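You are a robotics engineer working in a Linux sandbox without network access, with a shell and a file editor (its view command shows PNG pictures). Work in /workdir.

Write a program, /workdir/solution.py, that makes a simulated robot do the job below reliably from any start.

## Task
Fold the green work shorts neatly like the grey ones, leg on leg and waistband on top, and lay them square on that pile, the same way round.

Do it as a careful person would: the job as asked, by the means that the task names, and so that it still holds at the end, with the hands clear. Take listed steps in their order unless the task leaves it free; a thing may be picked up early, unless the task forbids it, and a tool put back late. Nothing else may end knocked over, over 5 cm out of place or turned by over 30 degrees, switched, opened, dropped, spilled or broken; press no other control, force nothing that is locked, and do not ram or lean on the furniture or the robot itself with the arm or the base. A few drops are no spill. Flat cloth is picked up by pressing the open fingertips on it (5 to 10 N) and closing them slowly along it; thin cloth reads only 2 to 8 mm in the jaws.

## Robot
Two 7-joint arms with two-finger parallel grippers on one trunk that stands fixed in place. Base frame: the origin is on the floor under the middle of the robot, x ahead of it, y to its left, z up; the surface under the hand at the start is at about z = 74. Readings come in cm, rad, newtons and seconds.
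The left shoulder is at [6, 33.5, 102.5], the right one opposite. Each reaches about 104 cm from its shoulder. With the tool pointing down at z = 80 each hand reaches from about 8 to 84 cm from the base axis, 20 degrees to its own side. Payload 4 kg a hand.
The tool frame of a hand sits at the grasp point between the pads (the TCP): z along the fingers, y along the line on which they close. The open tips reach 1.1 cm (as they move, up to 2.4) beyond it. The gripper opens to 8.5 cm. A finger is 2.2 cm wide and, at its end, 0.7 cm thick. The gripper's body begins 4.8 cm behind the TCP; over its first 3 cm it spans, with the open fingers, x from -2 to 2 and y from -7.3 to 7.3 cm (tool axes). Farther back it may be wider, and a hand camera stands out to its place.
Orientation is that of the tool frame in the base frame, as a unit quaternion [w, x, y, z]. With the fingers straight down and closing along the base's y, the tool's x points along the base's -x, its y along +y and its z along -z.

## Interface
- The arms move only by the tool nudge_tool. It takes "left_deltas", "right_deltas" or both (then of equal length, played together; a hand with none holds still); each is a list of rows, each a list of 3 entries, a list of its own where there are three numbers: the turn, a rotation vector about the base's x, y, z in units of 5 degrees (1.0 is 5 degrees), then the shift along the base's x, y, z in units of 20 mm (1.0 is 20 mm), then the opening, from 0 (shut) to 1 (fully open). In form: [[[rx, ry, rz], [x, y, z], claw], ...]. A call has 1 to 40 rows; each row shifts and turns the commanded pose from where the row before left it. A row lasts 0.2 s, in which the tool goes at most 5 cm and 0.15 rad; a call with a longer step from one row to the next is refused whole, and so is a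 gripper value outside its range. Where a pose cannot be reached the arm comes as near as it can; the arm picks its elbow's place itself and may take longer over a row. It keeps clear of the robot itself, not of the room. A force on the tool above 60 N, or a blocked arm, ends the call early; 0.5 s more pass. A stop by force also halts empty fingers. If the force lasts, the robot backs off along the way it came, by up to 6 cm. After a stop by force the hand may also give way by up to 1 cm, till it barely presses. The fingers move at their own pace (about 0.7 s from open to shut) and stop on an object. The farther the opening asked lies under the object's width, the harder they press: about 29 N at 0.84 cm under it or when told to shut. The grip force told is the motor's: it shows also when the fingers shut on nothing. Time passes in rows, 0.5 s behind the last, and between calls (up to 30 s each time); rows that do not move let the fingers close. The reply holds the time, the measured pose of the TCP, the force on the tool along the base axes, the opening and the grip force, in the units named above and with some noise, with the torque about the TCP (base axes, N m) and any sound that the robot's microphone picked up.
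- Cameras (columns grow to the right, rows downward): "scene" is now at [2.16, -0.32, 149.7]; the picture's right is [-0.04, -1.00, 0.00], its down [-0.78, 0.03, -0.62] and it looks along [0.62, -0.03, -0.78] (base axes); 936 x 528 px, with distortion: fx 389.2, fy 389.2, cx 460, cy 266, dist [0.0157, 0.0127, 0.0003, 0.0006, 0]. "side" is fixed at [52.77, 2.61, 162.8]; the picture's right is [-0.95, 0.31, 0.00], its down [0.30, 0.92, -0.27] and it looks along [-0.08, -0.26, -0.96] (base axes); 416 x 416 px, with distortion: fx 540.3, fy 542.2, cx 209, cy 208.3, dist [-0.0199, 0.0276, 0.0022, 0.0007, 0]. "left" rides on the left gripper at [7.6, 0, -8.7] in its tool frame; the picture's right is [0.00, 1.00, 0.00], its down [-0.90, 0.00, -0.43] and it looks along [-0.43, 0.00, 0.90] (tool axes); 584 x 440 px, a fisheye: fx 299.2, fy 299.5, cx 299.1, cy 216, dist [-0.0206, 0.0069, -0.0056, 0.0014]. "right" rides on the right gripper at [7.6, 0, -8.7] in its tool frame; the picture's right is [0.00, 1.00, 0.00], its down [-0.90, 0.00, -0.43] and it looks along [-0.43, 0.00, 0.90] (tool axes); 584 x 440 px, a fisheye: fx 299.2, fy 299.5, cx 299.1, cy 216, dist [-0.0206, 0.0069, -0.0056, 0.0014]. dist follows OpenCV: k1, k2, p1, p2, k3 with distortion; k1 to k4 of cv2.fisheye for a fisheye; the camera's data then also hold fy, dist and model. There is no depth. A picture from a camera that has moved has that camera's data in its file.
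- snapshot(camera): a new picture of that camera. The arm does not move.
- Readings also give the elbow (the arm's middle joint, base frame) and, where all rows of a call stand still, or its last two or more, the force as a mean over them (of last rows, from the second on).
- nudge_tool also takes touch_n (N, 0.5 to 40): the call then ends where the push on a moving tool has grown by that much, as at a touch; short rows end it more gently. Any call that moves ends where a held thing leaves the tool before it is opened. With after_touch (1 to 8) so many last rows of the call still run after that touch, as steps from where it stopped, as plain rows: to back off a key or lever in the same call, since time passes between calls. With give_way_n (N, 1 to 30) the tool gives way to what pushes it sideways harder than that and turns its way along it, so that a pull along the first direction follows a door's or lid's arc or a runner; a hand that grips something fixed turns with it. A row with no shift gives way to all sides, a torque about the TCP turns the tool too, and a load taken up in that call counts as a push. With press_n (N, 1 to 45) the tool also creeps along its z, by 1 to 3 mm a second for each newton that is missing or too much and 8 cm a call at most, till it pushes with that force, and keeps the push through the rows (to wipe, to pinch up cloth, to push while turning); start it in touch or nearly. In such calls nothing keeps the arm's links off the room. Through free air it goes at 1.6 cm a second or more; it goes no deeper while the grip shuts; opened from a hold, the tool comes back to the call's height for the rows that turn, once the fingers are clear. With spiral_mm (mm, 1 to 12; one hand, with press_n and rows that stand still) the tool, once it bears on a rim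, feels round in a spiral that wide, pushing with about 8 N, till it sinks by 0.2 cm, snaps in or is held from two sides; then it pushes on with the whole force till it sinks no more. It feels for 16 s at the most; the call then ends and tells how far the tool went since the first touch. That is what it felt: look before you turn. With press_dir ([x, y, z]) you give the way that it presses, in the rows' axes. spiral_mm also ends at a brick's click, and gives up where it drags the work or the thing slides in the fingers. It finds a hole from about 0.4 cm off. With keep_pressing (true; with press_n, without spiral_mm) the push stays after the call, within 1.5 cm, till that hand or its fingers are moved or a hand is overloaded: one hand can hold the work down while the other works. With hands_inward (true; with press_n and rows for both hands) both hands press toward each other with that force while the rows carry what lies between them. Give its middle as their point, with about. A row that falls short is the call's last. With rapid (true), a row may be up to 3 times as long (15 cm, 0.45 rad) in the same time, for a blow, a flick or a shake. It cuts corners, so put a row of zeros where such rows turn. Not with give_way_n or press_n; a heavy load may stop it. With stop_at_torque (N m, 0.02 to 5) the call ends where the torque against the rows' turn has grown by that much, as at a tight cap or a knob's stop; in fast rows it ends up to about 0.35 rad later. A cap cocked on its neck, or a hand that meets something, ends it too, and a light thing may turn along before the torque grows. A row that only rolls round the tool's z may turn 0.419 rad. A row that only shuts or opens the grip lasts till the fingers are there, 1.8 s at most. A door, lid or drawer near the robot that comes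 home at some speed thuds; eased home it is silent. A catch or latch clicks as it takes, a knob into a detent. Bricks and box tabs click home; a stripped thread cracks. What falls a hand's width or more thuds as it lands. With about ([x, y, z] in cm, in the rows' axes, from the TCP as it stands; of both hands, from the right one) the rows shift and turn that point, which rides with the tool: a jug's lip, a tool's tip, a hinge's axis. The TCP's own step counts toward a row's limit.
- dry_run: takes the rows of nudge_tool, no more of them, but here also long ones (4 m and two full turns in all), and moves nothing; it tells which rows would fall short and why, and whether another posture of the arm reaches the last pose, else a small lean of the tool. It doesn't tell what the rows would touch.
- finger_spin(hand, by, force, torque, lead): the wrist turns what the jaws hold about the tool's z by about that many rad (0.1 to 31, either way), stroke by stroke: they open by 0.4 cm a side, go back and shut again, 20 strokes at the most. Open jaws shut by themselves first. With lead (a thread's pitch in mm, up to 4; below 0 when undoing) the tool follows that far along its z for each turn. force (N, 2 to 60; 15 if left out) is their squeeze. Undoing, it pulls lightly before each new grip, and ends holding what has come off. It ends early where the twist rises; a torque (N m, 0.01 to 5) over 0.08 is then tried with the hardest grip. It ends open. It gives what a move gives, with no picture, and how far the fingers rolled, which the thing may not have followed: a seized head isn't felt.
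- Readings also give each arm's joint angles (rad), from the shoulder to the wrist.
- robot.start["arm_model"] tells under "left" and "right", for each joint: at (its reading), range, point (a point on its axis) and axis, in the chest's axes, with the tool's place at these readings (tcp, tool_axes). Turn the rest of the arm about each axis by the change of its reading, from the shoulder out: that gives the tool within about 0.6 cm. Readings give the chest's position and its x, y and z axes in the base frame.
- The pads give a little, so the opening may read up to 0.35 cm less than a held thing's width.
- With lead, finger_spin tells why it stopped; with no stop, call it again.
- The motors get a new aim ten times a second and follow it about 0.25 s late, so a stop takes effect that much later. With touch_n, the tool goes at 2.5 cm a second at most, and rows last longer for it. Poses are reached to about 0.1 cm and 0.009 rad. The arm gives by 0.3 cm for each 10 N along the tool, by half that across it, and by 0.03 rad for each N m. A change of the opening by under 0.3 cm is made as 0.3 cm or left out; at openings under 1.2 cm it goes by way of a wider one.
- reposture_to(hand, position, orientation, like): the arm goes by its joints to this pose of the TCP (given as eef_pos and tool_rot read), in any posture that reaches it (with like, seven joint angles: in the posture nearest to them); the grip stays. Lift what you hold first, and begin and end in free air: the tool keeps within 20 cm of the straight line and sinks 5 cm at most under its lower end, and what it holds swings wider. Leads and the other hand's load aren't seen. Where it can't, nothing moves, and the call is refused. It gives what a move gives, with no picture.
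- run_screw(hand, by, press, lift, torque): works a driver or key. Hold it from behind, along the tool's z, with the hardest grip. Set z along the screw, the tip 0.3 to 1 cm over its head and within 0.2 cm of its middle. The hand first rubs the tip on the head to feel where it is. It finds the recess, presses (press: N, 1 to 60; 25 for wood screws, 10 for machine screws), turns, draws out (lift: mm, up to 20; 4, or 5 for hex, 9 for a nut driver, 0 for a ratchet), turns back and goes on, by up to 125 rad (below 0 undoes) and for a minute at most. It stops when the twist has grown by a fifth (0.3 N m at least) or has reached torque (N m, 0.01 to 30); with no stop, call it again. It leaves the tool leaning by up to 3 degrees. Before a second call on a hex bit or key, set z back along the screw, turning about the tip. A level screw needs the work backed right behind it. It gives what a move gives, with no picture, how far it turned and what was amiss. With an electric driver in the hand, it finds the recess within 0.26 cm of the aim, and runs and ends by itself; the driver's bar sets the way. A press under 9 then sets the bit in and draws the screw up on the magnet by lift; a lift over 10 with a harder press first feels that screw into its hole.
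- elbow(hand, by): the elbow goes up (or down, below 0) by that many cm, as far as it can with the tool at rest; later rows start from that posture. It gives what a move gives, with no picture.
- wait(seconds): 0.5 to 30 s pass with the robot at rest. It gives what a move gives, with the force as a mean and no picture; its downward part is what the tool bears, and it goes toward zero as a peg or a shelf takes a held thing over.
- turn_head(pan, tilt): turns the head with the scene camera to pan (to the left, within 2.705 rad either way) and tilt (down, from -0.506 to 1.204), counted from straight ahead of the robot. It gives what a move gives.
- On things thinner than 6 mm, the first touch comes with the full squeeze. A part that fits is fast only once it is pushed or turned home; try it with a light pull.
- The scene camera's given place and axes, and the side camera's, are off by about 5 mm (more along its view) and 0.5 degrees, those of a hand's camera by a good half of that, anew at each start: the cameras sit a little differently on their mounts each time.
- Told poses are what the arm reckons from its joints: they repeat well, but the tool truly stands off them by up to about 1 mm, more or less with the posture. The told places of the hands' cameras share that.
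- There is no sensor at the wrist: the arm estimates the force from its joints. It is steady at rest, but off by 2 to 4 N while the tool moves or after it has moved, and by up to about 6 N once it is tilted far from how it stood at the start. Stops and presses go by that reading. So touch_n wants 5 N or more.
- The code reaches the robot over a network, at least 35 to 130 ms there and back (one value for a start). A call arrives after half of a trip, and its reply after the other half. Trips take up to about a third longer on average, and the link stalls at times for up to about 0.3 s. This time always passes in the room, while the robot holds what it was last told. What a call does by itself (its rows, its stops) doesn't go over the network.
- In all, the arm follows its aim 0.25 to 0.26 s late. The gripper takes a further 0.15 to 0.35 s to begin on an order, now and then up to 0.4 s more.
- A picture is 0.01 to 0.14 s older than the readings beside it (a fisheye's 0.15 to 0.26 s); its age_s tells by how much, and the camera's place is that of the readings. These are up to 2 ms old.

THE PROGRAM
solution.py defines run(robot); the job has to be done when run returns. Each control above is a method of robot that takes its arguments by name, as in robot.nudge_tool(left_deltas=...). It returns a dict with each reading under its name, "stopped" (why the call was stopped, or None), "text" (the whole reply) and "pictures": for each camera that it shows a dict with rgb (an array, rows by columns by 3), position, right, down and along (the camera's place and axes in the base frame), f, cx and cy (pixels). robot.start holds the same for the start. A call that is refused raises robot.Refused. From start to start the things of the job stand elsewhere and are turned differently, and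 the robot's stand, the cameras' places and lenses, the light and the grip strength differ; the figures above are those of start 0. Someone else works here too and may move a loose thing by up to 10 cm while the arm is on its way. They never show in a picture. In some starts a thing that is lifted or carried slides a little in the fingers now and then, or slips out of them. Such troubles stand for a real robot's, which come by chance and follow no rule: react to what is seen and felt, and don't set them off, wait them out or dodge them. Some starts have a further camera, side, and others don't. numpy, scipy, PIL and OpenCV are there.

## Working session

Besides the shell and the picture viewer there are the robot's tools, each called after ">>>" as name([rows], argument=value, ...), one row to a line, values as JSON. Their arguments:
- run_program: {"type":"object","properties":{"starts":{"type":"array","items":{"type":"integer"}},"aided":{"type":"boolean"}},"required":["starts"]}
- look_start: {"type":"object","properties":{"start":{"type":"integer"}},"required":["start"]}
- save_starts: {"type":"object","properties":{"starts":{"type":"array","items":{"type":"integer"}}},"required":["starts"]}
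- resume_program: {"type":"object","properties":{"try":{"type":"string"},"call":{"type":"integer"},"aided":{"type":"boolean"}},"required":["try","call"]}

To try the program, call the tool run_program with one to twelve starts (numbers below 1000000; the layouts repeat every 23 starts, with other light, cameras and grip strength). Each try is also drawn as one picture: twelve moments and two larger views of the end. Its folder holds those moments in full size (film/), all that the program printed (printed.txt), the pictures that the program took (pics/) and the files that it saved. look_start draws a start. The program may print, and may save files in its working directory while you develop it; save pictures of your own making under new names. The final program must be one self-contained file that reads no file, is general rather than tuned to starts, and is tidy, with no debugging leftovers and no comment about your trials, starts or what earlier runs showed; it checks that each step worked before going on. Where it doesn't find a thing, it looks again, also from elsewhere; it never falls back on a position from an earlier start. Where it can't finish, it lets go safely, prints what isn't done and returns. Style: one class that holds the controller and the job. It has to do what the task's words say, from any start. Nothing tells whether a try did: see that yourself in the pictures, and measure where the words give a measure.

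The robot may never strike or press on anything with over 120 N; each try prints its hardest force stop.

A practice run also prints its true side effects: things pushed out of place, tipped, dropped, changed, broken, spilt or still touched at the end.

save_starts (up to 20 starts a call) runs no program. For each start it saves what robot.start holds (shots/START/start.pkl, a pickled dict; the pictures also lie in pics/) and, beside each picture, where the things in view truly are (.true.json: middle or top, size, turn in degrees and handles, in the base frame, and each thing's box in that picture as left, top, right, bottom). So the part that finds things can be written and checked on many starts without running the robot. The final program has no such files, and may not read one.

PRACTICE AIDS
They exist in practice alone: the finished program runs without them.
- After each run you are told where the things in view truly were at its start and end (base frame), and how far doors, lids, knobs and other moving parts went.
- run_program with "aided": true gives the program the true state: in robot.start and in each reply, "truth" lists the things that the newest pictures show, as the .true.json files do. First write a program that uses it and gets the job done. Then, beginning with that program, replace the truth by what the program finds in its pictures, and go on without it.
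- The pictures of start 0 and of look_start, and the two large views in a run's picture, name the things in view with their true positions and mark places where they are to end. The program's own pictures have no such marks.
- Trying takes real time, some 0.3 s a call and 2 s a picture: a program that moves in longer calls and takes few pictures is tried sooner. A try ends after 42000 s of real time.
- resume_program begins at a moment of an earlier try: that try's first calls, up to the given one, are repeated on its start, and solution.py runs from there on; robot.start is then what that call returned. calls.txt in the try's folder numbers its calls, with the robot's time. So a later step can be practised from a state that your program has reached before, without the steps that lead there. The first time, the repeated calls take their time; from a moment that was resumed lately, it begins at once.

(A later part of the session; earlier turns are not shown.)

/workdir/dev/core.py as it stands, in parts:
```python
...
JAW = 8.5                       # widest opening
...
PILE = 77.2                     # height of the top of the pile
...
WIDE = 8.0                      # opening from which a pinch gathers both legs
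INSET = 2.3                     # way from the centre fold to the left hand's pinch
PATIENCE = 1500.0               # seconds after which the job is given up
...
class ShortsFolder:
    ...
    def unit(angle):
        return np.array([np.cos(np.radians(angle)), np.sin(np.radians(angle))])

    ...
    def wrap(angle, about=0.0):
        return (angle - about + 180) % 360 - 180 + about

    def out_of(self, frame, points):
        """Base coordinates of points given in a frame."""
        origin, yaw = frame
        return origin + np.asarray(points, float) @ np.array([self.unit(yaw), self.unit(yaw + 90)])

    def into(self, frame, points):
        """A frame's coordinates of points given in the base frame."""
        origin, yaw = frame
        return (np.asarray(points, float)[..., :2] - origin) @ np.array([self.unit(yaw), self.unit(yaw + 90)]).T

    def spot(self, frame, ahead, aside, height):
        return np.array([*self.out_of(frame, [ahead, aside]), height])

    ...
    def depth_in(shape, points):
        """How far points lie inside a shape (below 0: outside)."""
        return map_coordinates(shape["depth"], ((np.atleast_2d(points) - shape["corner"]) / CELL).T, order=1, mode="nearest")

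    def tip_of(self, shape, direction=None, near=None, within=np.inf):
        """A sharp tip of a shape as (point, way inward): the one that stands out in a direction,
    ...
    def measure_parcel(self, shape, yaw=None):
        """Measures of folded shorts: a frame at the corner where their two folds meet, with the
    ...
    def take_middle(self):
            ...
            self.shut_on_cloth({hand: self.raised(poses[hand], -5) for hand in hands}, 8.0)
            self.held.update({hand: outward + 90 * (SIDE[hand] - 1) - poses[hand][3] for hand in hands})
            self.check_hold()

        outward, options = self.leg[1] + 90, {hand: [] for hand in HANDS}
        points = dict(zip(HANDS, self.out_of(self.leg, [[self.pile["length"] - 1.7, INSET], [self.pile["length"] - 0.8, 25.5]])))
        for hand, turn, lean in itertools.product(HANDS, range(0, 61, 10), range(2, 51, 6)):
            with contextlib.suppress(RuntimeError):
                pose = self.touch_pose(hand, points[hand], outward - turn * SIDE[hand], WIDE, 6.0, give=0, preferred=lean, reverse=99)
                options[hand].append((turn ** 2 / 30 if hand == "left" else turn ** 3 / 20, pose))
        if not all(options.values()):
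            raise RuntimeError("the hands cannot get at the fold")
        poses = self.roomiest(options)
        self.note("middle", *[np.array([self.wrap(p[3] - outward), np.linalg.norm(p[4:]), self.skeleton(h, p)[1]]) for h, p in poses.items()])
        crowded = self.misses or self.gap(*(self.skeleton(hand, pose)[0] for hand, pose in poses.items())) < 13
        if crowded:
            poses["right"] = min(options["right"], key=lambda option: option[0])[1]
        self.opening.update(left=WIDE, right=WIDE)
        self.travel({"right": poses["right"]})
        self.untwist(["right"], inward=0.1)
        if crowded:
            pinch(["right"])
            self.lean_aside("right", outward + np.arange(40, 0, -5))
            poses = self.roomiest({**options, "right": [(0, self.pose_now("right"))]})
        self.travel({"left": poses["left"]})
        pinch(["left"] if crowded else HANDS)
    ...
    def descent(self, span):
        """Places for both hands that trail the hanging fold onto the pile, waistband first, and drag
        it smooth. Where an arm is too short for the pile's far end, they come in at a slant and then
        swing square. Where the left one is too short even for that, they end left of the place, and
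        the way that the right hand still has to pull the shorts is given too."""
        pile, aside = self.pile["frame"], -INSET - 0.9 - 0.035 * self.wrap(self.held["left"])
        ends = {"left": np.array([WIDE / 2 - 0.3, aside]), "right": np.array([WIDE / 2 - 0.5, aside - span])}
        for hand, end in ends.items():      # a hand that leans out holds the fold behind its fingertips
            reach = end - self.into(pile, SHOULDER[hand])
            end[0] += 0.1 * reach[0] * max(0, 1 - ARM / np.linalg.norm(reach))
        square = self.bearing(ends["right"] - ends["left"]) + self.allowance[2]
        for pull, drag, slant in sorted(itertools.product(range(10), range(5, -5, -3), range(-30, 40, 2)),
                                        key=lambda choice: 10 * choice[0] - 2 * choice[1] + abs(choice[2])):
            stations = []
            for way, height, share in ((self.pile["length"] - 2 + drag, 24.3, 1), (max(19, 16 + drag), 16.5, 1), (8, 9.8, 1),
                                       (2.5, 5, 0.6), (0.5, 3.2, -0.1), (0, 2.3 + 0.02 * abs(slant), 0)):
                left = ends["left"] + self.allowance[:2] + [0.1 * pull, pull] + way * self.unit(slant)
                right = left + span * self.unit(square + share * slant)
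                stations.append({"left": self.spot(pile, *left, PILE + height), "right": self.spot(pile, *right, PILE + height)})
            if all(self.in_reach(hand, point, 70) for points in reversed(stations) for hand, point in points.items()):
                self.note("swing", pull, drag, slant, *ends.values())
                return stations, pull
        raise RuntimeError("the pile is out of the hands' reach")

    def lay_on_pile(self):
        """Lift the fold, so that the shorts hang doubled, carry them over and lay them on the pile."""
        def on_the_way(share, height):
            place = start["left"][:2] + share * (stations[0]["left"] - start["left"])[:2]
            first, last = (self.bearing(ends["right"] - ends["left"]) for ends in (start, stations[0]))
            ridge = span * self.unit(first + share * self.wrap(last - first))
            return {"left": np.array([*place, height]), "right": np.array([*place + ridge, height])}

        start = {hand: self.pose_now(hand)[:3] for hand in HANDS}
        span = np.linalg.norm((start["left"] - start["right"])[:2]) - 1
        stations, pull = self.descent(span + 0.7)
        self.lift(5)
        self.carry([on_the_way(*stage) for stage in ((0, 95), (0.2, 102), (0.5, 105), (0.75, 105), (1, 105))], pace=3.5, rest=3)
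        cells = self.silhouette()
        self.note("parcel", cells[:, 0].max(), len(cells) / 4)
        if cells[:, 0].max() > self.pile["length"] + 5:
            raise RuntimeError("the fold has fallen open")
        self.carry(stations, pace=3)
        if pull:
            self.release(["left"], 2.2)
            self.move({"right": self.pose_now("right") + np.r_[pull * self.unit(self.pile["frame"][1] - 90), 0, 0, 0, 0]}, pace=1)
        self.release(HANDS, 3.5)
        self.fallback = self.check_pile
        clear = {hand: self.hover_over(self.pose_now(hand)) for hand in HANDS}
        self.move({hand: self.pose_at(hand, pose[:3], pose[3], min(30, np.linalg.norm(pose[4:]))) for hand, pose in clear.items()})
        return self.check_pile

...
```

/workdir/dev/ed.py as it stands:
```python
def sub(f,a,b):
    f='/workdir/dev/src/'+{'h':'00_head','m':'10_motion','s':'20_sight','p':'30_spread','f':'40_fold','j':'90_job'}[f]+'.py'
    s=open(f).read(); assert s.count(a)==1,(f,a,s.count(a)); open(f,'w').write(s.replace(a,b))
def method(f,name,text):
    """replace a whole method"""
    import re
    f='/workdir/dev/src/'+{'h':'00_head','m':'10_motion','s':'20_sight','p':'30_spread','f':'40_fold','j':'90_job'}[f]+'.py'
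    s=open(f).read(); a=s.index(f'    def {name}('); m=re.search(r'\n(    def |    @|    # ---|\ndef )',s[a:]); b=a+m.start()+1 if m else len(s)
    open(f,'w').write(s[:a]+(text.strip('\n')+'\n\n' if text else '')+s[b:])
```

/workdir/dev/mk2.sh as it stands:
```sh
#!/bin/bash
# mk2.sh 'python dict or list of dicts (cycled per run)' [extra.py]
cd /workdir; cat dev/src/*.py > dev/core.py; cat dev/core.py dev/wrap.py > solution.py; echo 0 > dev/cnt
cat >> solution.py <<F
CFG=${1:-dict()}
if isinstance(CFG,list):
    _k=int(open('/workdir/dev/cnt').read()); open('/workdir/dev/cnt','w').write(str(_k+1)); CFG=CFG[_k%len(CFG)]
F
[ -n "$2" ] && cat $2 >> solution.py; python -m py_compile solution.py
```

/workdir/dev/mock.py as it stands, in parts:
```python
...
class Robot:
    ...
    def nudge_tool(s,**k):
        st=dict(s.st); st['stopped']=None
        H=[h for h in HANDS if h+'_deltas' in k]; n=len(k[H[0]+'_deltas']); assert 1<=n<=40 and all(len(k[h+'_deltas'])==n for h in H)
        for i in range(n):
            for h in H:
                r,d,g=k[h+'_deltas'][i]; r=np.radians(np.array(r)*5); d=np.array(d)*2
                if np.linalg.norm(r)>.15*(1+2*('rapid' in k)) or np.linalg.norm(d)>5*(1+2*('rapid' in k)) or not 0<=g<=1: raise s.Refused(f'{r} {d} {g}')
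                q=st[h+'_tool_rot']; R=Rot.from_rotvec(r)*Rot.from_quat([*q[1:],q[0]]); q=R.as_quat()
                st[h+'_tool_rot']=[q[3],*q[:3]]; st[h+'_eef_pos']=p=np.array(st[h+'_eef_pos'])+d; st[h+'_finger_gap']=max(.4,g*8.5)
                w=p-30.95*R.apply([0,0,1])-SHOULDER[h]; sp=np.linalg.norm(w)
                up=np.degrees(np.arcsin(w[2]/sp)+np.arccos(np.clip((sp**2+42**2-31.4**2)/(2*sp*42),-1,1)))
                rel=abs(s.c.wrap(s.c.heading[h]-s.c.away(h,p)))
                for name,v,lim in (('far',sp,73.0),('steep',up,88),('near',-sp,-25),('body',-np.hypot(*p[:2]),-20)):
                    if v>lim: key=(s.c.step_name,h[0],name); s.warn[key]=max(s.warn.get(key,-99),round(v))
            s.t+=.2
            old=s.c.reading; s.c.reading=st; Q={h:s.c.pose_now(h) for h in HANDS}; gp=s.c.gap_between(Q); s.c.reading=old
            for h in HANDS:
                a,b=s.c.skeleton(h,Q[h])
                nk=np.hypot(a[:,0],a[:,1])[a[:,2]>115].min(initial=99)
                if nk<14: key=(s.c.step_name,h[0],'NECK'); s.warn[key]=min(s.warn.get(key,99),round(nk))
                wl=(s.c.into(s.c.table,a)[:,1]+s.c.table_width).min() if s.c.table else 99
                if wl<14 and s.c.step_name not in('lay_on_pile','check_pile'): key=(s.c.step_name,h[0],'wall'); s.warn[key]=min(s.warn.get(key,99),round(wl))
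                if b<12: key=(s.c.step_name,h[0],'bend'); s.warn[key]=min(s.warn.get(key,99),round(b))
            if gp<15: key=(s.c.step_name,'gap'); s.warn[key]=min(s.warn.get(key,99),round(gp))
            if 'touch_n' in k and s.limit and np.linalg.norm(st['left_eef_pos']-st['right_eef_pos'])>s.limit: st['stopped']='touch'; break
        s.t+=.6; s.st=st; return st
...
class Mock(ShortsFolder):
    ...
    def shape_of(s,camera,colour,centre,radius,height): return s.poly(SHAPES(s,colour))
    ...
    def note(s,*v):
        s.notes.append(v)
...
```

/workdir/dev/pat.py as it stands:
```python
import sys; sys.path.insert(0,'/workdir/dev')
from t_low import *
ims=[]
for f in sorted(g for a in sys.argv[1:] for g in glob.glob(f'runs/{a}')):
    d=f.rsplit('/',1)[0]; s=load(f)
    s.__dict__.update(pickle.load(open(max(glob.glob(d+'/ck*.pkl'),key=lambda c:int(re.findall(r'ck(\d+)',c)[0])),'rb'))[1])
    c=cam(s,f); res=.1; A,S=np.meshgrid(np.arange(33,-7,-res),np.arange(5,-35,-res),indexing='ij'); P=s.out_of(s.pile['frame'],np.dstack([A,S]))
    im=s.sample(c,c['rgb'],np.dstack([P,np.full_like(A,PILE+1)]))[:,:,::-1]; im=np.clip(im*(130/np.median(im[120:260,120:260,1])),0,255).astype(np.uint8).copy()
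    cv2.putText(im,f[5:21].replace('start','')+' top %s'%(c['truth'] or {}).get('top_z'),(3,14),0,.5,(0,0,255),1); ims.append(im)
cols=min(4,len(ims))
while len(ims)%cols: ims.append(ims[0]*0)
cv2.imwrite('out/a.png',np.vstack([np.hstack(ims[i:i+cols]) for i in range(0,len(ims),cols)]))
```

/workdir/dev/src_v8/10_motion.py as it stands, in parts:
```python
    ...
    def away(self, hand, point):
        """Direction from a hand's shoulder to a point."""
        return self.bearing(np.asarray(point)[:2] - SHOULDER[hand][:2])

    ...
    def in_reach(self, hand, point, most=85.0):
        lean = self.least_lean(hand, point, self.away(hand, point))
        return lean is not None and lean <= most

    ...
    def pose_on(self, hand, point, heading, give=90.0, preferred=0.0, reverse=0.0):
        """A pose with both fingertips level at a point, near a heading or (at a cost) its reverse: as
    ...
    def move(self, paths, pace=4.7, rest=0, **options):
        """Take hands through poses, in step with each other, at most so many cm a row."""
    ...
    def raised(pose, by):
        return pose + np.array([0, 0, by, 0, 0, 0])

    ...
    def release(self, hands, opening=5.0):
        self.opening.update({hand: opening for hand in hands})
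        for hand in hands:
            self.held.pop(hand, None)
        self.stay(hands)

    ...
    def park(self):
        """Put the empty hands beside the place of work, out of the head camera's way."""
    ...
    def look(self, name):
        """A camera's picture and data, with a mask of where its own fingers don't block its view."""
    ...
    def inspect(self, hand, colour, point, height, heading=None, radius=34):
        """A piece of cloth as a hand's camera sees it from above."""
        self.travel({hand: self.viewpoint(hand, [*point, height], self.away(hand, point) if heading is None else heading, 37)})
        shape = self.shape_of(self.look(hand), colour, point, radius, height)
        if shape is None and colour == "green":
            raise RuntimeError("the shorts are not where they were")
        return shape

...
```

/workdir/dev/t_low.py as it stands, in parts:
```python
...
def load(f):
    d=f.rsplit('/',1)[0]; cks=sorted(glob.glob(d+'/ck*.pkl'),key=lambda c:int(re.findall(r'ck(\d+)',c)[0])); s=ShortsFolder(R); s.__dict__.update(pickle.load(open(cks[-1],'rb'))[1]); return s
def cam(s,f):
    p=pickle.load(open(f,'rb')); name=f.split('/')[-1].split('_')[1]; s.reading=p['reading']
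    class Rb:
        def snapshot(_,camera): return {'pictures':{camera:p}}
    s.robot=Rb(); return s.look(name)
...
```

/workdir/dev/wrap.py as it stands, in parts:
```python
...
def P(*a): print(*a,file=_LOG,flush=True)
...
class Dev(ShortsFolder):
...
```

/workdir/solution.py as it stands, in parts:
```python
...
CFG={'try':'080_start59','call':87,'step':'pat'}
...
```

```bash
cd /workdir; python - <<'E'
import sys; sys.path.insert(0,'dev')
from t_low import *
A=[]
for f in sorted(glob.glob('runs/0[78]*/p*_right_check_pile.pkl')):
    s=load(f); c=cam(s,f); F=s.pile['frame']; g=s.shape_of(c,'grey',s.out_of(F,[13,-14]),34,PILE)
    A.append((round(g['area']) if g else 0,f[5:18]))
print(len(A),sorted(A)[-12:])
E
cd dev; cat > z.py <<'E'
from ed import *
method('f','check_pile','''
    def pat_flat(self, parcel):
        """Press down what the pinches have left standing: the waist corner and the second fold."""
        spots = ([(parcel["length"] - way, 0.8 * way - 17.2, 0.6) for way in (4.2, 2.7, 1.2)]
                 + [(1.6, aside, 0.9) for aside in np.linspace(-24.5, -2.5, 5)])
        self.release(["right"], 0.0)
        for ahead, aside, height in spots:
            point = self.out_of(parcel["frame"], [ahead, aside])
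            if self.in_reach("right", [*point, PILE], 55):
                pose = self.pose_on("right", [*point, PILE + height], self.away("right", point), reverse=99)
                self.move({"right": [self.raised(pose, by) for by in (5, 0, 0, 0, 5)]}, pace=[4.7, 2.5, 2.5, 2.5, 4.7])

    def review(self, slack):
        """Look at the shorts on the pile; gives their measures and what is wrong with them."""
        pile = self.pile["frame"]
        middle = self.out_of(pile, [13, -14])
        self.opening["right"] = JAW
        shape = self.inspect("right", "green", middle, PILE + 1.2, pile[1])
        bare = self.shape_of(self.look("right"), "grey", middle, 34, PILE)
        parcel = self.measure_parcel(shape, pile[1])
        outline, own = self.into(pile, shape["edge"]), self.into(parcel["frame"], shape["edge"])
        edges = np.array([outline.min(0) - [-0.2, -self.pile["width"] - 1.3], outline.max(0) - [self.pile["length"] + 0.9, 0.2]])
        sticking_out = max(-own[:, 0].min(), own[:, 1].max(), own[:, 0].max() - parcel["length"] - 0.8)      # a raised waist corner looks longer
        self.note("final", self.into(pile, parcel["frame"][0]), parcel["frame"][1] - pile[1], parcel["length"], parcel["width"], parcel["skew"],
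                  "edges", edges, "out", sticking_out, shape["area"])
        return parcel, [fault for fault, found in (
            ("off the pile's edges", abs(edges).max() > 2.2 + slack or bare and bare["area"] > 170),
            ("not the size of the grey ones", abs(edges[1] - edges[0]).max() > 2.2 + slack),
            ("not square", sticking_out > 1.5 + slack or abs(parcel["skew"]) > 7 + 2 * slack),
            ("tucked under at the hems", self.depth_in(shape, self.out_of(parcel["frame"], [17, -26]))[0] < -slack)) if found]

    def check_pile(self):
        """Smooth the shorts and measure how they lie on the pile; begin again if they aren't neat and square on it."""
        self.park()
        parcel, faults = self.review(0.7)
        if not faults:
            if not self.misses:
                self.pat_flat(parcel)
            parcel, faults = self.review(0.0)
        if not faults:
            return None
        if self.reading["clock"] > PATIENCE - 400:
            print(f"Not done: the folded shorts are {' and '.join(faults)}.")
            return None
        print(f"The folded shorts are {' and '.join(faults)}.")
        (corner, yaw), pile = parcel["frame"], self.pile["frame"]
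        miss = np.array([*self.into(pile, corner) - [0.3, -0.6], self.wrap(yaw - pile[1])])
        self.allowance = np.clip(self.allowance - 0.5 * miss, [-2, -2, -6], [2, 2, 6])
        return self.take_corner
''')
sub('f','''        self.fallback = self.check_pile
''','''        self.fallback, self.misses = self.check_pile, 0
''')
sub('f','-INSET - 0.9 - 0.035','-INSET - 0.6 - 0.035')
E
python z.py; cd ..; bash dev/mk2.sh; cat dev/mock.py | head -70; grep -n "def release" -A6 dev/src/10_motion.py
```

```text
51 [(60, '076_start23/p'), (60, '077_start112/'), (65, '077_start113/'), (65, '080_start27/p'), (69, '080_start149/'), (82, '074_start123/'), (91, '073_start100/'), (106, '074_start30/p'), (116, '074_start37/p'), (121, '073_start41/p'), (126, '076_start97/p'), (153, '080_start39/p')]
"""kinematic mock: python dev/mock.py [layouts]"""
import sys,pickle,traceback,numpy as np,cv2
sys.path.insert(0,'/workdir/dev')
from scipy.spatial.transform import Rotation as Rot
import core
from core import *
T=pickle.load(open('/workdir/dev/tables.pkl','rb'))
class Robot:
    class Refused(Exception): pass
    def __init__(s,n):
        s.start=pickle.load(open(f'/workdir/shots/{n}/start.pkl','rb')); s.st={k:v for k,v in s.start.items() if k!='pictures'}; s.st['stopped']=None; s.t=0; s.warn={}; s.c=None; s.limit=None
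    def nudge_tool(s,**k):
        st=dict(s.st); st['stopped']=None
        H=[h for h in HANDS if h+'_deltas' in k]; n=len(k[H[0]+'_deltas']); assert 1<=n<=40 and all(len(k[h+'_deltas'])==n for h in H)
        for i in range(n):
            for h in H:
                r,d,g=k[h+'_deltas'][i]; r=np.radians(np.array(r)*5); d=np.array(d)*2
                if np.linalg.norm(r)>.15*(1+2*('rapid' in k)) or np.linalg.norm(d)>5*(1+2*('rapid' in k)) or not 0<=g<=1: raise s.Refused(f'{r} {d} {g}')
                q=st[h+'_tool_rot']; R=Rot.from_rotvec(r)*Rot.from_quat([*q[1:],q[0]]); q=R.as_quat()
                st[h+'_tool_rot']=[q[3],*q[:3]]; st[h+'_eef_pos']=p=np.array(st[h+'_eef_pos'])+d; st[h+'_finger_gap']=max(.4,g*8.5)
                w=p-30.95*R.apply([0,0,1])-SHOULDER[h]; sp=np.linalg.norm(w)
                up=np.degrees(np.arcsin(w[2]/sp)+np.arccos(np.clip((sp**2+42**2-31.4**2)/(2*sp*42),-1,1)))
                rel=abs(s.c.wrap(s.c.heading[h]-s.c.away(h,p)))
                for name,v,lim in (('far',sp,73.0),('steep',up,88),('near',-sp,-25),('body',-np.hypot(*p[:2]),-20)):
                    if v>lim: key=(s.c.step_name,h[0],name); s.warn[key]=max(s.warn.get(key,-99),round(v))
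            s.t+=.2
            old=s.c.reading; s.c.reading=st; Q={h:s.c.pose_now(h) for h in HANDS}; gp=s.c.gap_between(Q); s.c.reading=old
            for h in HANDS:
                a,b=s.c.skeleton(h,Q[h])
                nk=np.hypot(a[:,0],a[:,1])[a[:,2]>115].min(initial=99)
                if nk<14: key=(s.c.step_name,h[0],'NECK'); s.warn[key]=min(s.warn.get(key,99),round(nk))
                wl=(s.c.into(s.c.table,a)[:,1]+s.c.table_width).min() if s.c.table else 99
                if wl<14 and s.c.step_name not in('lay_on_pile','check_pile'): key=(s.c.step_name,h[0],'wall'); s.warn[key]=min(s.warn.get(key,99),round(wl))
                if b<12: key=(s.c.step_name,h[0],'bend'); s.warn[key]=min(s.warn.get(key,99),round(b))
            if gp<15: key=(s.c.step_name,'gap'); s.warn[key]=min(s.warn.get(key,99),round(gp))
            if 'touch_n' in k and s.limit and np.linalg.norm(st['left_eef_pos']-st['right_eef_pos'])>s.limit: st['stopped']='touch'; break
        s.t+=.6; s.st=st; return st
    def reposture_to(s,**k): return s.st
    def turn_head(s,**k): s.t+=1; return s.st
    def snapshot(s,camera): return {'pictures':s.start['pictures']}
class Mock(ShortsFolder):
    step_name=''
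    def gap_between(s,Q): a,b=(s.skeleton(h,Q[h])[0] for h in HANDS); return np.linalg.norm(a[:,None]-b,axis=2).min()
    def find_table(s,c): s.table,s.table_width=T[s.n]; return True
    def poly(s,P):
        corner=P.min(0)-20; m=np.zeros(tuple(np.int32((np.ptp(P,axis=0)+40)/CELL)),np.uint8); cv2.fillPoly(m,[np.int32((P-corner)/CELL)[:,::-1]],1)
        m,o=s.largest(m); cells=corner+np.argwhere(m)*CELL
        d=cv2.distanceTransform(m,cv2.DIST_L2,5)-cv2.distanceTransform(1-m,cv2.DIST_L2,5)
        return dict(corner=corner,cells=cells,cover=cells,edge=corner+o*CELL,area=len(cells)*CELL**2,depth=cv2.GaussianBlur(d*CELL,(0,0),1.))
    def flat(s,u): return (s.out_of(s.work,[u+17.8,27.8]),s.work[1]-90+14)
    def shape_of(s,camera,colour,centre,radius,height): return s.poly(SHAPES(s,colour))
    def silhouette(s):
        if s.step_name in('take_lowest','hand_over'): return np.array([[65,0.]])
        if s.step_name=='lay_on_pile': return np.array([[d,a] for d in np.arange(0,24,.5) for a in np.arange(-14,14,.5)])
        if 'take_apex' in s.seq: return np.array([[54,13],[20,-13.],[0 if s.span()>40 else 10,0]]+[[20,0]]*6600)
        return np.array([[44,13],[20,-13.],[15,0]]+[[20,0]]*5000)
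    def hang(s,*a): r=super().hang(*a); s.place=r[0]; s.notes.append(('hang',r[0])); return r
    def note(s,*v):
        s.notes.append(v)
    def do(s,step):
        s.step_name=step.__name__; s.seq.append(s.step_name)
        if len(s.seq)>40: return None
        try: return step()
        except RuntimeError as e: s.robot.warn['FAIL '+s.step_name]=str(e); raise SystemExit
exec(open('/workdir/dev/mock_shapes.py').read())
if __name__=='__main__':
  for n in [int(a) for a in sys.argv[1:]] or range(23):
    r=Robot(n); c=Mock(r); r.c=c; c.n=n; c.notes=[]; c.seq=[]
    try: c.run()
    except SystemExit: pass
189:    def release(self, hands, opening=5.0):
190-        self.opening.update({hand: opening for hand in hands})
191-        for hand in hands:
192-            self.held.pop(hand, None)
193-        self.stay(hands)
194-
195-    def lift(self, by):
```

```bash
cd /workdir; python - <<'E'
import sys; sys.path.insert(0,'dev')
from t_low import *
A=[]
for f in sorted(glob.glob('runs/0[678]*/p*_right_check_pile.pkl')):
    try: s=load(f); c=cam(s,f); F=s.pile['frame']
    except Exception: continue
    g=s.shape_of(c,'grey',s.out_of(F,[14,-14]),16,PILE)
    A.append((round(g['depth'].max(),1) if g else 0,round(g['area']) if g else 0,f[5:18]))
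print(len(A),*sorted(A)[-10:],sep='\n')
E
cat dev/mock_shapes.py
```

```text
81
(np.float64(1.8), 43, '060_start16/p')
(np.float64(1.9), 42, '063_start16/p')
(np.float64(2.0), 37, '065_start21/p')
(np.float64(2.2), 84, '069_start19/p')
(np.float64(2.3), 31, '066_start18/p')
(np.float64(2.4), 75, '066_start19/p')
(np.float64(2.6), 65, '066_start44/p')
(np.float64(2.8), 101, '067_start19/p')
(np.float64(3.0), 92, '073_start100/')
(np.float64(3.6), 129, '068_start19/p')
SHOW=('rough','swing')
def SHAPES(s,colour):
    n=s.step_name; W=lambda P:s.out_of(s.work,np.array(P,float))
    PK=np.array([[0,0],[26.4,0],[26.4,-18.5],[20,-20],[20,-29.6],[0,-27.6]])
    if colour=='grey' or n in('check_pile','lay_on_pile'): return s.out_of((s.out_of(s.table,[10.7,-60]),s.table[1]+1),PK)
    if n=='take_corner': return s.out_of(s.table,np.array([[15,-22],[15,-40],[33,-42],[33,-30],[40,-25],[33,-22.]]))
    if n=='take_lowest': a,b=s.place; k=SIDE[list(s.held)[-1]]; return s.out_of(s.table,np.array([[16,b+38*k],[a-6,b+30*k],[a-2,b+10*k],[a-2,b+2*k],[a-12,b+10*k]],float))
    if n=='take_apex':
        e=s.into(s.work,s.pose_now('left'))[0]; return W([[e,23],s.into(s.work,s.apex),[e,-35]])
    return s.out_of((s.out_of(s.crease,[-3,22.75]),s.crease[1]-87),LEG)
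_bar=Mock.bar
def bar(s,frame,ahead,aside,height,*a):
    if height==123: s.apex=s.out_of(frame,[2,0])
    return _bar(s,frame,ahead,aside,height,*a)
Mock.bar=bar
```

```bash
cd /workdir/dev; cat > z.py <<'E'
from ed import *
sub('f','"grey", middle, 34, PILE)','"grey", middle, 16, PILE)')
sub('f','bare and bare["area"] > 170','bare and bare["depth"].max() > 3.2')
method('f','pat_flat','''
    def pat_flat(self, parcel):
        """With shut fingers, press down what the pinches have left standing: the waist corner and the second fold."""
        spots = [self.spot(parcel["frame"], parcel["length"] - way, 0.8 * way - 17.2, PILE + 0.6) for way in (4.2, 2.7, 1.2)]
        spots += [self.spot(parcel["frame"], 1.6, aside, PILE + 0.9) for aside in np.linspace(-24.5, -2.5, 5)]
        poses = [self.pose_on("right", spot, self.away("right", spot), reverse=99) for spot in spots if self.in_reach("right", spot, 55)]
        if poses:
            self.release(["right"], 0.0)
            self.move({"right": [self.raised(pose, by) for pose in poses for by in (5, 0, 0, 0, 5)]}, pace=[4.7, 2.5, 2.5, 2.5, 4.7] * len(poses))
''')
E
python z.py; cd ..; bash dev/mk2.sh; sed -n '70,90p' dev/mock.py; for l in "0 1 2 3 4 5" "6 7 8 9 10 11" "12 13 14 15 16 17" "18 19 20 21 22"; do python dev/mock.py $l & done; wait
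```

```text
    except SystemExit: pass
    print(n,f't={r.t:.0f}',c.seq[-1],*[np.round(np.hstack(v[1:4])).astype(int).tolist() for v in c.notes if v[0] in SHOW],*[f"{'.'.join(k) if isinstance(k,tuple) else k}={v}" for k,v in r.warn.items()])
The folded shorts are off the pile's edges.
The folded shorts are off the pile's edges.
The folded shorts are off the pile's edges.
18 t=414 take_seam [-2, 45, 40] [0, 2, 0] [0, 2, 0] [0, 2, 0] stretch.l.steep=91 take_middle.l.steep=91 take_middle.gap=14 lay_on_pile.gap=14
The folded shorts are off the pile's edges.
The folded shorts are off the pile's edges.
The folded shorts are off the pile's edges.
19 t=415 take_seam [4, 25, 40] [0, 5, 26] [0, 5, 26] [0, 5, 28] take_middle.gap=13 lay_on_pile.gap=15
The folded shorts are off the pile's edges.
The folded shorts are off the pile's edges.
The folded shorts are off the pile's edges.
20 t=413 take_seam [4, 25, 40] [0, 5, 18] [0, 5, 18] [0, 5, 18] take_middle.gap=13 lay_on_pile.gap=14
The folded shorts are off the pile's edges.
The folded shorts are off the pile's edges.
The folded shorts are off the pile's edges.
21 t=413 take_seam [4, 25, 40] [0, 5, 18] [0, 5, 18] [0, 5, 20] lay_again.r.steep=89 take_middle.gap=14 lay_on_pile.gap=15 turn_over.r.steep=89
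The folded shorts are off the pile's edges.
The folded shorts are off the pile's edges.
The folded shorts are off the pile's edges.
22 t=414 take_seam [4, 25, 40] [0, 5, 24] [0, 5, 24] [0, 5, 26] survey.r.steep=103 take_middle.gap=13 lay_on_pile.gap=15
The folded shorts are off the pile's edges.
The folded shorts are off the pile's edges.
The folded shorts are off the pile's edges.
0 t=412 take_seam [4, 25, 40] [0, 5, 0] [0, 5, 0] [0, 5, 0]
The folded shorts are off the pile's edges.
The folded shorts are off the pile's edges.
The folded shorts are off the pile's edges.
1 t=414 take_seam [4, 25, 40] [0, 5, 0] [0, 5, 2] [0, 5, 2] take_middle.gap=15
The folded shorts are off the pile's edges.
The folded shorts are off the pile's edges.
The folded shorts are off the pile's edges.
2 t=420 take_seam [4, 25, 40] [0, 5, 12] [0, 5, 12] [0, 5, 12] take_middle.gap=13 lay_on_pile.gap=14 take_seam.r.steep=89
The folded shorts are off the pile's edges.
The folded shorts are off the pile's edges.
The folded shorts are off the pile's edges.
3 t=411 take_seam [4, 25, 40] [0, 5, 0] [0, 5, 0] [0, 5, 0] lay_on_pile.gap=15
The folded shorts are off the pile's edges.
The folded shorts are off the pile's edges.
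The folded shorts are off the pile's edges.
4 t=412 take_seam [4, 25, 40] [0, 5, 0] [0, 5, 0] [0, 5, 0]
The folded shorts are off the pile's edges.
The folded shorts are off the pile's edges.
The folded shorts are off the pile's edges.
5 t=424 take_seam [1, 55, 30] [0, -4, 0] [0, -4, 0] [0, -4, 0] lay_on_pile.gap=12
The folded shorts are off the pile's edges.
The folded shorts are off the pile's edges.
The folded shorts are off the pile's edges.
12 t=413 take_seam [4, 25, 40] [0, 5, 0] [0, 5, 0] [0, 5, 0] lay_on_pile.gap=14
The folded shorts are off the pile's edges.
The folded shorts are off the pile's edges.
The folded shorts are off the pile's edges.
13 t=412 take_seam [4, 25, 40] [0, 5, 0] [0, 5, 0] [0, 5, 0]
The folded shorts are off the pile's edges.
The folded shorts are off the pile's edges.
The folded shorts are off the pile's edges.
14 t=414 take_seam [4, 25, 40] [0, 5, 0] [0, 5, 0] [0, 5, 0] turn_over.r.steep=90 lay_again.r.steep=88 take_middle.gap=14 lay_on_pile.gap=15
The folded shorts are off the pile's edges.
The folded shorts are off the pile's edges.
The folded shorts are off the pile's edges.
15 t=408 take_seam [4, 25, 40] [0, 5, 0] [0, 5, 0] [0, 5, 0]
The folded shorts are off the pile's edges.
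The folded shorts are off the pile's edges.
The folded shorts are off the pile's edges.
16 t=409 take_seam [4, 25, 40] [0, 5, 0] [0, 5, 0] [0, 5, 0] stretch.l.steep=90 lay_again.r.wall=13
The folded shorts are off the pile's edges.
The folded shorts are off the pile's edges.
The folded shorts are off the pile's edges.
17 t=407 take_seam [4, 25, 40] [0, 5, 0] [0, 5, 0] [0, 5, 0] lay_again.r.steep=90 turn_over.r.steep=90
The folded shorts are off the pile's edges.
The folded shorts are off the pile's edges.
The folded shorts are off the pile's edges.
6 t=409 take_seam [4, 25, 40] [0, 5, 0] [0, 5, 0] [0, 5, 0] lay_again.r.steep=94 turn_over.r.steep=94
The folded shorts are off the pile's edges.
The folded shorts are off the pile's edges.
The folded shorts are off the pile's edges.
7 t=413 take_seam [4, 25, 40] [0, 5, 0] [0, 5, 0] [0, 5, 0]
The folded shorts are off the pile's edges.
The folded shorts are off the pile's edges.
The folded shorts are off the pile's edges.
8 t=429 take_seam [4, 25, 40] [6, 5, 34] [6, 5, 34] [7, 5, 34] take_middle.gap=15 lay_on_pile.gap=15 lay_on_pile.l.bend=7
The folded shorts are off the pile's edges.
The folded shorts are off the pile's edges.
The folded shorts are off the pile's edges.
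9 t=415 take_seam [4, 25, 40] [0, 5, 0] [0, 5, 0] [0, 5, 0] lay_on_pile.gap=15
The folded shorts are off the pile's edges.
The folded shorts are off the pile's edges.
The folded shorts are off the pile's edges.
10 t=418 take_seam [4, 25, 40] [0, 5, 14] [0, 5, 14] [0, 5, 16]
The folded shorts are off the pile's edges.
The folded shorts are off the pile's edges.
The folded shorts are off the pile's edges.
11 t=412 take_seam [4, 25, 40] [0, 5, 0] [0, 5, 0] [0, 5, 0] lay_on_pile.gap=15
```

```bash
cd /workdir; sed -i "s/def shape_of(s,camera,colour,centre,radius,height): return s.poly(SHAPES(s,colour))/def shape_of(s,camera,colour,centre,radius,height): return None if radius==16 else s.poly(SHAPES(s,colour))/" dev/mock.py; for l in "0 1 2 3 4 5" "6 7 8 9 10 11" "12 13 14 15 16 17" "18 19 20 21 22"; do python dev/mock.py $l & done | sort -n; wait
cat > dev/x_ins.py <<'E'
INSET=CFG.get('inset',7.5)
def _chk(self):
    self.park(); parcel,f=self.review(0.7); P(f)
    if CFG.get('pat'): self.pat_flat(parcel); P(self.review(0.)[1])
Dev.check_pile=_chk; _chk.__name__='check_pile'
E
bash dev/mk2.sh "{'try':'079_start215','call':112,'inset':7.5}" dev/x_ins.py
```

```text
0 t=159 check_pile [4, 25, 40] [0, 5, 0]
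1 t=159 check_pile [4, 25, 40] [0, 5, 0] take_middle.gap=15
2 t=162 check_pile [4, 25, 40] [0, 5, 12] take_middle.gap=13 lay_on_pile.gap=14
3 t=158 check_pile [4, 25, 40] [0, 5, 0] lay_on_pile.gap=15
4 t=159 check_pile [4, 25, 40] [0, 5, 0]
5 t=162 check_pile [1, 55, 30] [0, -4, 0] lay_on_pile.gap=12
6 t=157 check_pile [4, 25, 40] [0, 5, 0]
7 t=159 check_pile [4, 25, 40] [0, 5, 0]
8 t=165 check_pile [4, 25, 40] [6, 5, 34] take_middle.gap=15 lay_on_pile.gap=15 lay_on_pile.l.bend=10
9 t=160 check_pile [4, 25, 40] [0, 5, 0] lay_on_pile.gap=15
10 t=161 check_pile [4, 25, 40] [0, 5, 14]
11 t=158 check_pile [4, 25, 40] [0, 5, 0] lay_on_pile.gap=15
12 t=159 check_pile [4, 25, 40] [0, 5, 0] lay_on_pile.gap=14
13 t=159 check_pile [4, 25, 40] [0, 5, 0]
14 t=159 check_pile [4, 25, 40] [0, 5, 0] turn_over.r.steep=90 lay_again.r.steep=88 take_middle.gap=14 lay_on_pile.gap=15
15 t=157 check_pile [4, 25, 40] [0, 5, 0]
16 t=158 check_pile [4, 25, 40] [0, 5, 0] stretch.l.steep=90 lay_again.r.wall=13
17 t=156 check_pile [4, 25, 40] [0, 5, 0]
18 t=159 check_pile [-2, 45, 40] [0, 2, 0] stretch.l.steep=91 take_middle.l.steep=91 take_middle.gap=14 lay_on_pile.gap=14
19 t=160 check_pile [4, 25, 40] [0, 5, 26] take_middle.gap=13 lay_on_pile.gap=15
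20 t=159 check_pile [4, 25, 40] [0, 5, 18] take_middle.gap=13 lay_on_pile.gap=14
21 t=159 check_pile [4, 25, 40] [0, 5, 18] lay_again.r.steep=89 take_middle.gap=14 lay_on_pile.gap=15
22 t=160 check_pile [4, 25, 40] [0, 5, 24] survey.r.steep=103 take_middle.gap=13 lay_on_pile.gap=15
```

>>> resume_program(try="079_start215", call=112, aided=true)

```text
start 215: the program ran to its end; ended at 236 s after 7 calls; force stops 0; side effects: ws shorts is still touched; picture: runs/085_start215/film.png
truly, at the start (base frame, cm): green shorts middle [58.7, -36.0, 77.3], its own corners (two of the hem, then the upper outer ends) [[54.4, -33.7, 74.1], [51.7, -45.2, 74.1], [61.8, -49.5, 74.4], [68.3, -35.9, 74.3]], the middle of its top edge [58.6, -43.9, 74.1], 19% lying open; notched end middle [51.7, 8.8, 82.5], turned -99.0 degrees; plain end middle [52.5, 13.5, 82.5], turned -99.0 degrees; sample box middle [70.0, 6.2, 82.6], turned -99.0 degrees
truly, at the end (base frame, cm): green shorts middle [45.9, -36.9, 75.0], its own corners (two of the hem, then the upper outer ends) [[64.7, -53.5, 74.2], [65.6, -50.8, 76.0], [46.2, -16.5, 76.7], [46.8, -15.9, 74.9]], the middle of its top edge [30.0, -17.0, 74.5], 40% lying open; folded grey shorts middle [43.5, -81.0, 76.4], turned -98.0 degrees; folded grey shorts middle [41.4, -82.2, 74.8], turned -101.0 degrees
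```

```bash
cd /workdir; cut -c1-200 runs/085_start215/log.txt; python dev/pat.py '085_start215/p*right*.pkl'
```

```text
== take_middle at call 112 t=0
   # middle [-60.0, 19.0, 61.0] [0.0, 8.0, 34.5]
  113 t=223/5  r [57.3, -37.8, 81.5] F[-2, -2, 2] g8.05  
  114 t=224/9   
  115 t=228/15  l [39.1, -39.3, 81.6] F[0, 0, -1] g7.99  
  116 t=229/22  l [39.2, -39.2, 76.6] F[-1, 0, -1] g7.99 r [57.2, -37.7, 76.4] F[1, 0, 0] g8.05  
  117 t=230/38 P l [39.2, -39.3, 75.8] F[-1, 1, 4] g8.05 r [57.2, -37.8, 75.8] F[1, 0, 4] g8.05  
  118 t=236/152 P l [39.3, -39.6, 76.9] F[-1, 0, 9] g0.72 r [57.3, -38.0, 76.9] F[-1, -3, 7] g0.72  
== lay_on_pile at call 118 t=236
!! FAIL the pile is out of the hands' reach
  119 snap p01 scene [[64.7, -53.5, 74.2], [65.6, -50.8, 76.0], [46.2, -16.5, 76.7], [46.8, -15.9, 74.9]] 78.5
ENDTraceback (most recent call last):
  File "/workdir/dev/pat.py", line 11, in <module>
    while len(ims)%cols: ims.append(ims[0]*0)
          ~~~~~~~~^~~~~
ZeroDivisionError: integer modulo by zero
```

View /workdir/out/a.png

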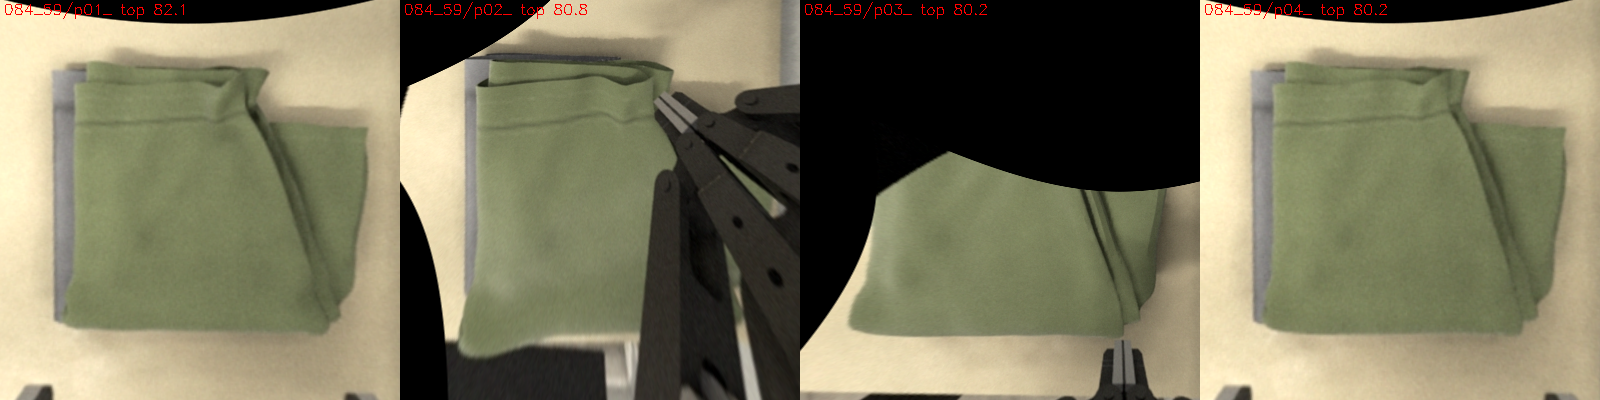

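```bash
cd /workdir; cat > dev/x_ins.py <<'E'
import inspect,textwrap
def patch(name,*pairs):
    src=open('/workdir/dev/core.py').read(); a=src.index(f'    def {name}('); b=src.index('\n    def ',a+5); t=textwrap.dedent(src[a:b])
    for x,y in pairs:
        assert x in t,x; t=t.replace(x,y)
    exec(t,globals()); setattr(Dev,name,globals()[name])
INSET=CFG.get('inset',1.0); W={'left':CFG.get('w',4.5),'right':WIDE}
patch('take_middle',('SIDE[hand], WIDE, 6.0','SIDE[hand], W[hand], 6.0'),('left=WIDE, right=WIDE','W'))
patch('descent',('0.035 * self','0.035 * W["left"]/8 * self'),('[WIDE / 2 - 0.3, aside]','[W["left"] / 2 - 0.3, aside]'),('0.1 * pull','CFG.get("a",0.1) * pull'),('(0.5, 3.2, -0.1)','(0.5, 3.2, CFG.get("over",-0.1))'))
patch('lay_on_pile',('np.r_[pull * self','np.r_[max(0,pull-CFG.get("bias",0)) * self'))
def _chk(self):
    self.park(); parcel,f=self.review(0.7); P(f)
    if CFG.get('pat'): self.pat_flat(parcel); P(self.review(0.)[1])
Dev.check_pile=_chk; _chk.__name__='check_pile'
E
bash dev/mk2.sh "{'try':'079_start215','call':112,'inset':1.0,'w':4.5,'bias':1}" dev/x_ins.py; python -c "import solution"; rm -f log.txt
```

```text
(no output)
```

>>> resume_program(try="079_start215", call=112, aided=true)

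```text
start 215: the program ran to its end; ended at 242 s after 11 calls; force stops 0; side effects: ws shorts is still touched; picture: runs/086_start215/film.png
truly, at the start (base frame, cm): green shorts middle [58.7, -36.0, 77.3], its own corners (two of the hem, then the upper outer ends) [[54.4, -33.7, 74.1], [51.7, -45.2, 74.1], [61.8, -49.5, 74.4], [68.3, -35.9, 74.3]], the middle of its top edge [58.6, -43.9, 74.1], 19% lying open; notched end middle [51.7, 8.8, 82.5], turned -99.0 degrees; plain end middle [52.5, 13.5, 82.5], turned -99.0 degrees; sample box middle [70.0, 6.2, 82.6], turned -99.0 degrees
truly, at the end (base frame, cm): green shorts middle [45.9, -37.1, 75.1], its own corners (two of the hem, then the upper outer ends) [[64.7, -53.7, 74.2], [66.0, -49.2, 75.3], [46.3, -16.4, 76.3], [47.0, -16.0, 74.9]], the middle of its top edge [30.1, -17.4, 74.4], 42% lying open; folded grey shorts middle [43.5, -81.0, 76.4], turned -98.0 degrees; folded grey shorts middle [41.4, -82.2, 74.8], turned -101.0 degrees
```

```bash
cd /workdir; cut -c1-200 runs/086_start215/log.txt; python dev/fin.py 079_start215 '086*'
```

```text
== take_middle at call 112 t=0
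   # middle [-60.0, 40.0, 22.1] [0.0, 8.0, 34.5]
  113 t=224/7  r [57.5, -37.6, 81.4] F[-2, -2, 0] g8.05  
  114 t=226/12   
  115 t=227/18  r [57.5, -37.6, 76.3] F[1, -1, 0] g8.05  
  116 t=228/38 P r [57.5, -37.7, 75.6] F[1, -1, 3] g8.15  
  117 t=232/99 P r [57.6, -37.6, 76.8] F[0, 0, 7] g0.4  
  118 t=233/116  r [57.5, -37.6, 79.2] F[-2, 2, -2] g0.4  
  119 t=238/197  l [31.8, -39.8, 82.3] F[-1, -1, -2] g4.48   NECKl[4.0, -4.0, 123.0]
  120 t=239/215  l [32.0, -39.9, 77.4] F[-2, -1, -1] g4.48   NECKl[2.0, -5.0, 120.0]
  121 t=240/240 P l [32.1, -39.8, 76.6] F[-2, 0, 5] g4.52   NECKl[2.0, -6.0, 119.0]
  122 t=242/280 P l [32.2, -40.0, 76.5] F[0, 0, 7] g0.07   NECKl[2.0, -6.0, 119.0]
!! FAIL the left hand has no cloth
  123 snap p01 scene [[64.7, -53.7, 74.2], [66.0, -49.2, 75.3], [46.3, -16.4, 76.3], [47.0, -16.0, 74.9]] 79.9
END
079_start215/p3 {'top_z': 82.0} pile 26.6 29.5
```

View /workdir/out/a.png

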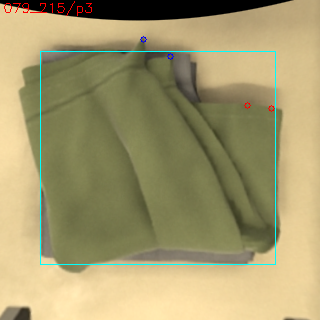

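```bash
cd /workdir; cat > dev/x_ins.py <<'E'
def _chk(self):
    pile=self.pile['frame']
    self.park(); parcel,f=self.review(0.7); P(f)
    for k in range(CFG.get('n',1)):
        shape=self.shape_of(self.look('right'),'green',self.out_of(pile,[13,-14]),34,PILE+2)
        goal=self.out_of(pile,[self.pile['length']-0.2,-18.6])
        tip,inward=self.tip_of(shape,pile[1]-10,near=goal,within=9)
        self.note('tug',self.into(pile,tip),inward-pile[1])
        p=tip+3*self.unit(pile[1]+135)
        pose=self.pose_on('right',[*p,PILE+0.7],self.away('right',p),reverse=99)
        self.release(['right'],0.0)
        self.move({'right':[self.raised(pose,5),pose]},pace=[4.7,2.5])
        end=pose+np.r_[goal-tip,0,0,0,0]
        self.move({'right':[pose]*3+[end]},pace=0.7,press_n=6.0,press_dir=[0,0,-1])
        self.move({'right':self.raised(end,5)})
        parcel,f=self.review(0.7); P(f)
    if CFG.get('pat'): self.pat_flat(parcel); P(self.review(0.)[1])
Dev.check_pile=_chk; _chk.__name__='check_pile'
E
bash dev/mk2.sh "{'try':'079_start215','call':112,'pat':1}" dev/x_ins.py; python -c "import solution"; rm -f log.txt
```

```text
(no output)
```

>>> resume_program(try="079_start215", call=112, aided=true)

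```text
start 215: the program ran to its end; ended at 298 s after 36 calls; force stops 0; side effects: none; picture: runs/087_start215/film.png
truly, at the start (base frame, cm): green shorts middle [58.7, -36.0, 77.3], its own corners (two of the hem, then the upper outer ends) [[54.4, -33.7, 74.1], [51.7, -45.2, 74.1], [61.8, -49.5, 74.4], [68.3, -35.9, 74.3]], the middle of its top edge [58.6, -43.9, 74.1], 19% lying open; notched end middle [51.7, 8.8, 82.5], turned -99.0 degrees; plain end middle [52.5, 13.5, 82.5], turned -99.0 degrees; sample box middle [70.0, 6.2, 82.6], turned -99.0 degrees
truly, at the end (base frame, cm): green shorts middle [42.2, -79.6, 78.4], its own corners (two of the hem, then the upper outer ends) [[47.7, -96.0, 78.6], [48.8, -92.1, 77.9], [56.5, -85.8, 78.0], [53.0, -85.9, 77.8]], the middle of its top edge [57.2, -69.2, 77.5], 28% lying open; notched end middle [51.7, 8.8, 82.5], turned -99.0 degrees; plain end middle [52.5, 13.5, 82.5], turned -99.0 degrees; folded grey shorts middle [43.5, -81.0, 76.4], turned -98.0 degrees; folded grey shorts middle [41.4, -82.2, 74.8], turned -101.0 degrees; sample box middle [70.0, 6.2, 82.6], turned -99.0 degrees; plywood back middle [56.8, 31.2, 81.1], turned -99.0 degrees
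```

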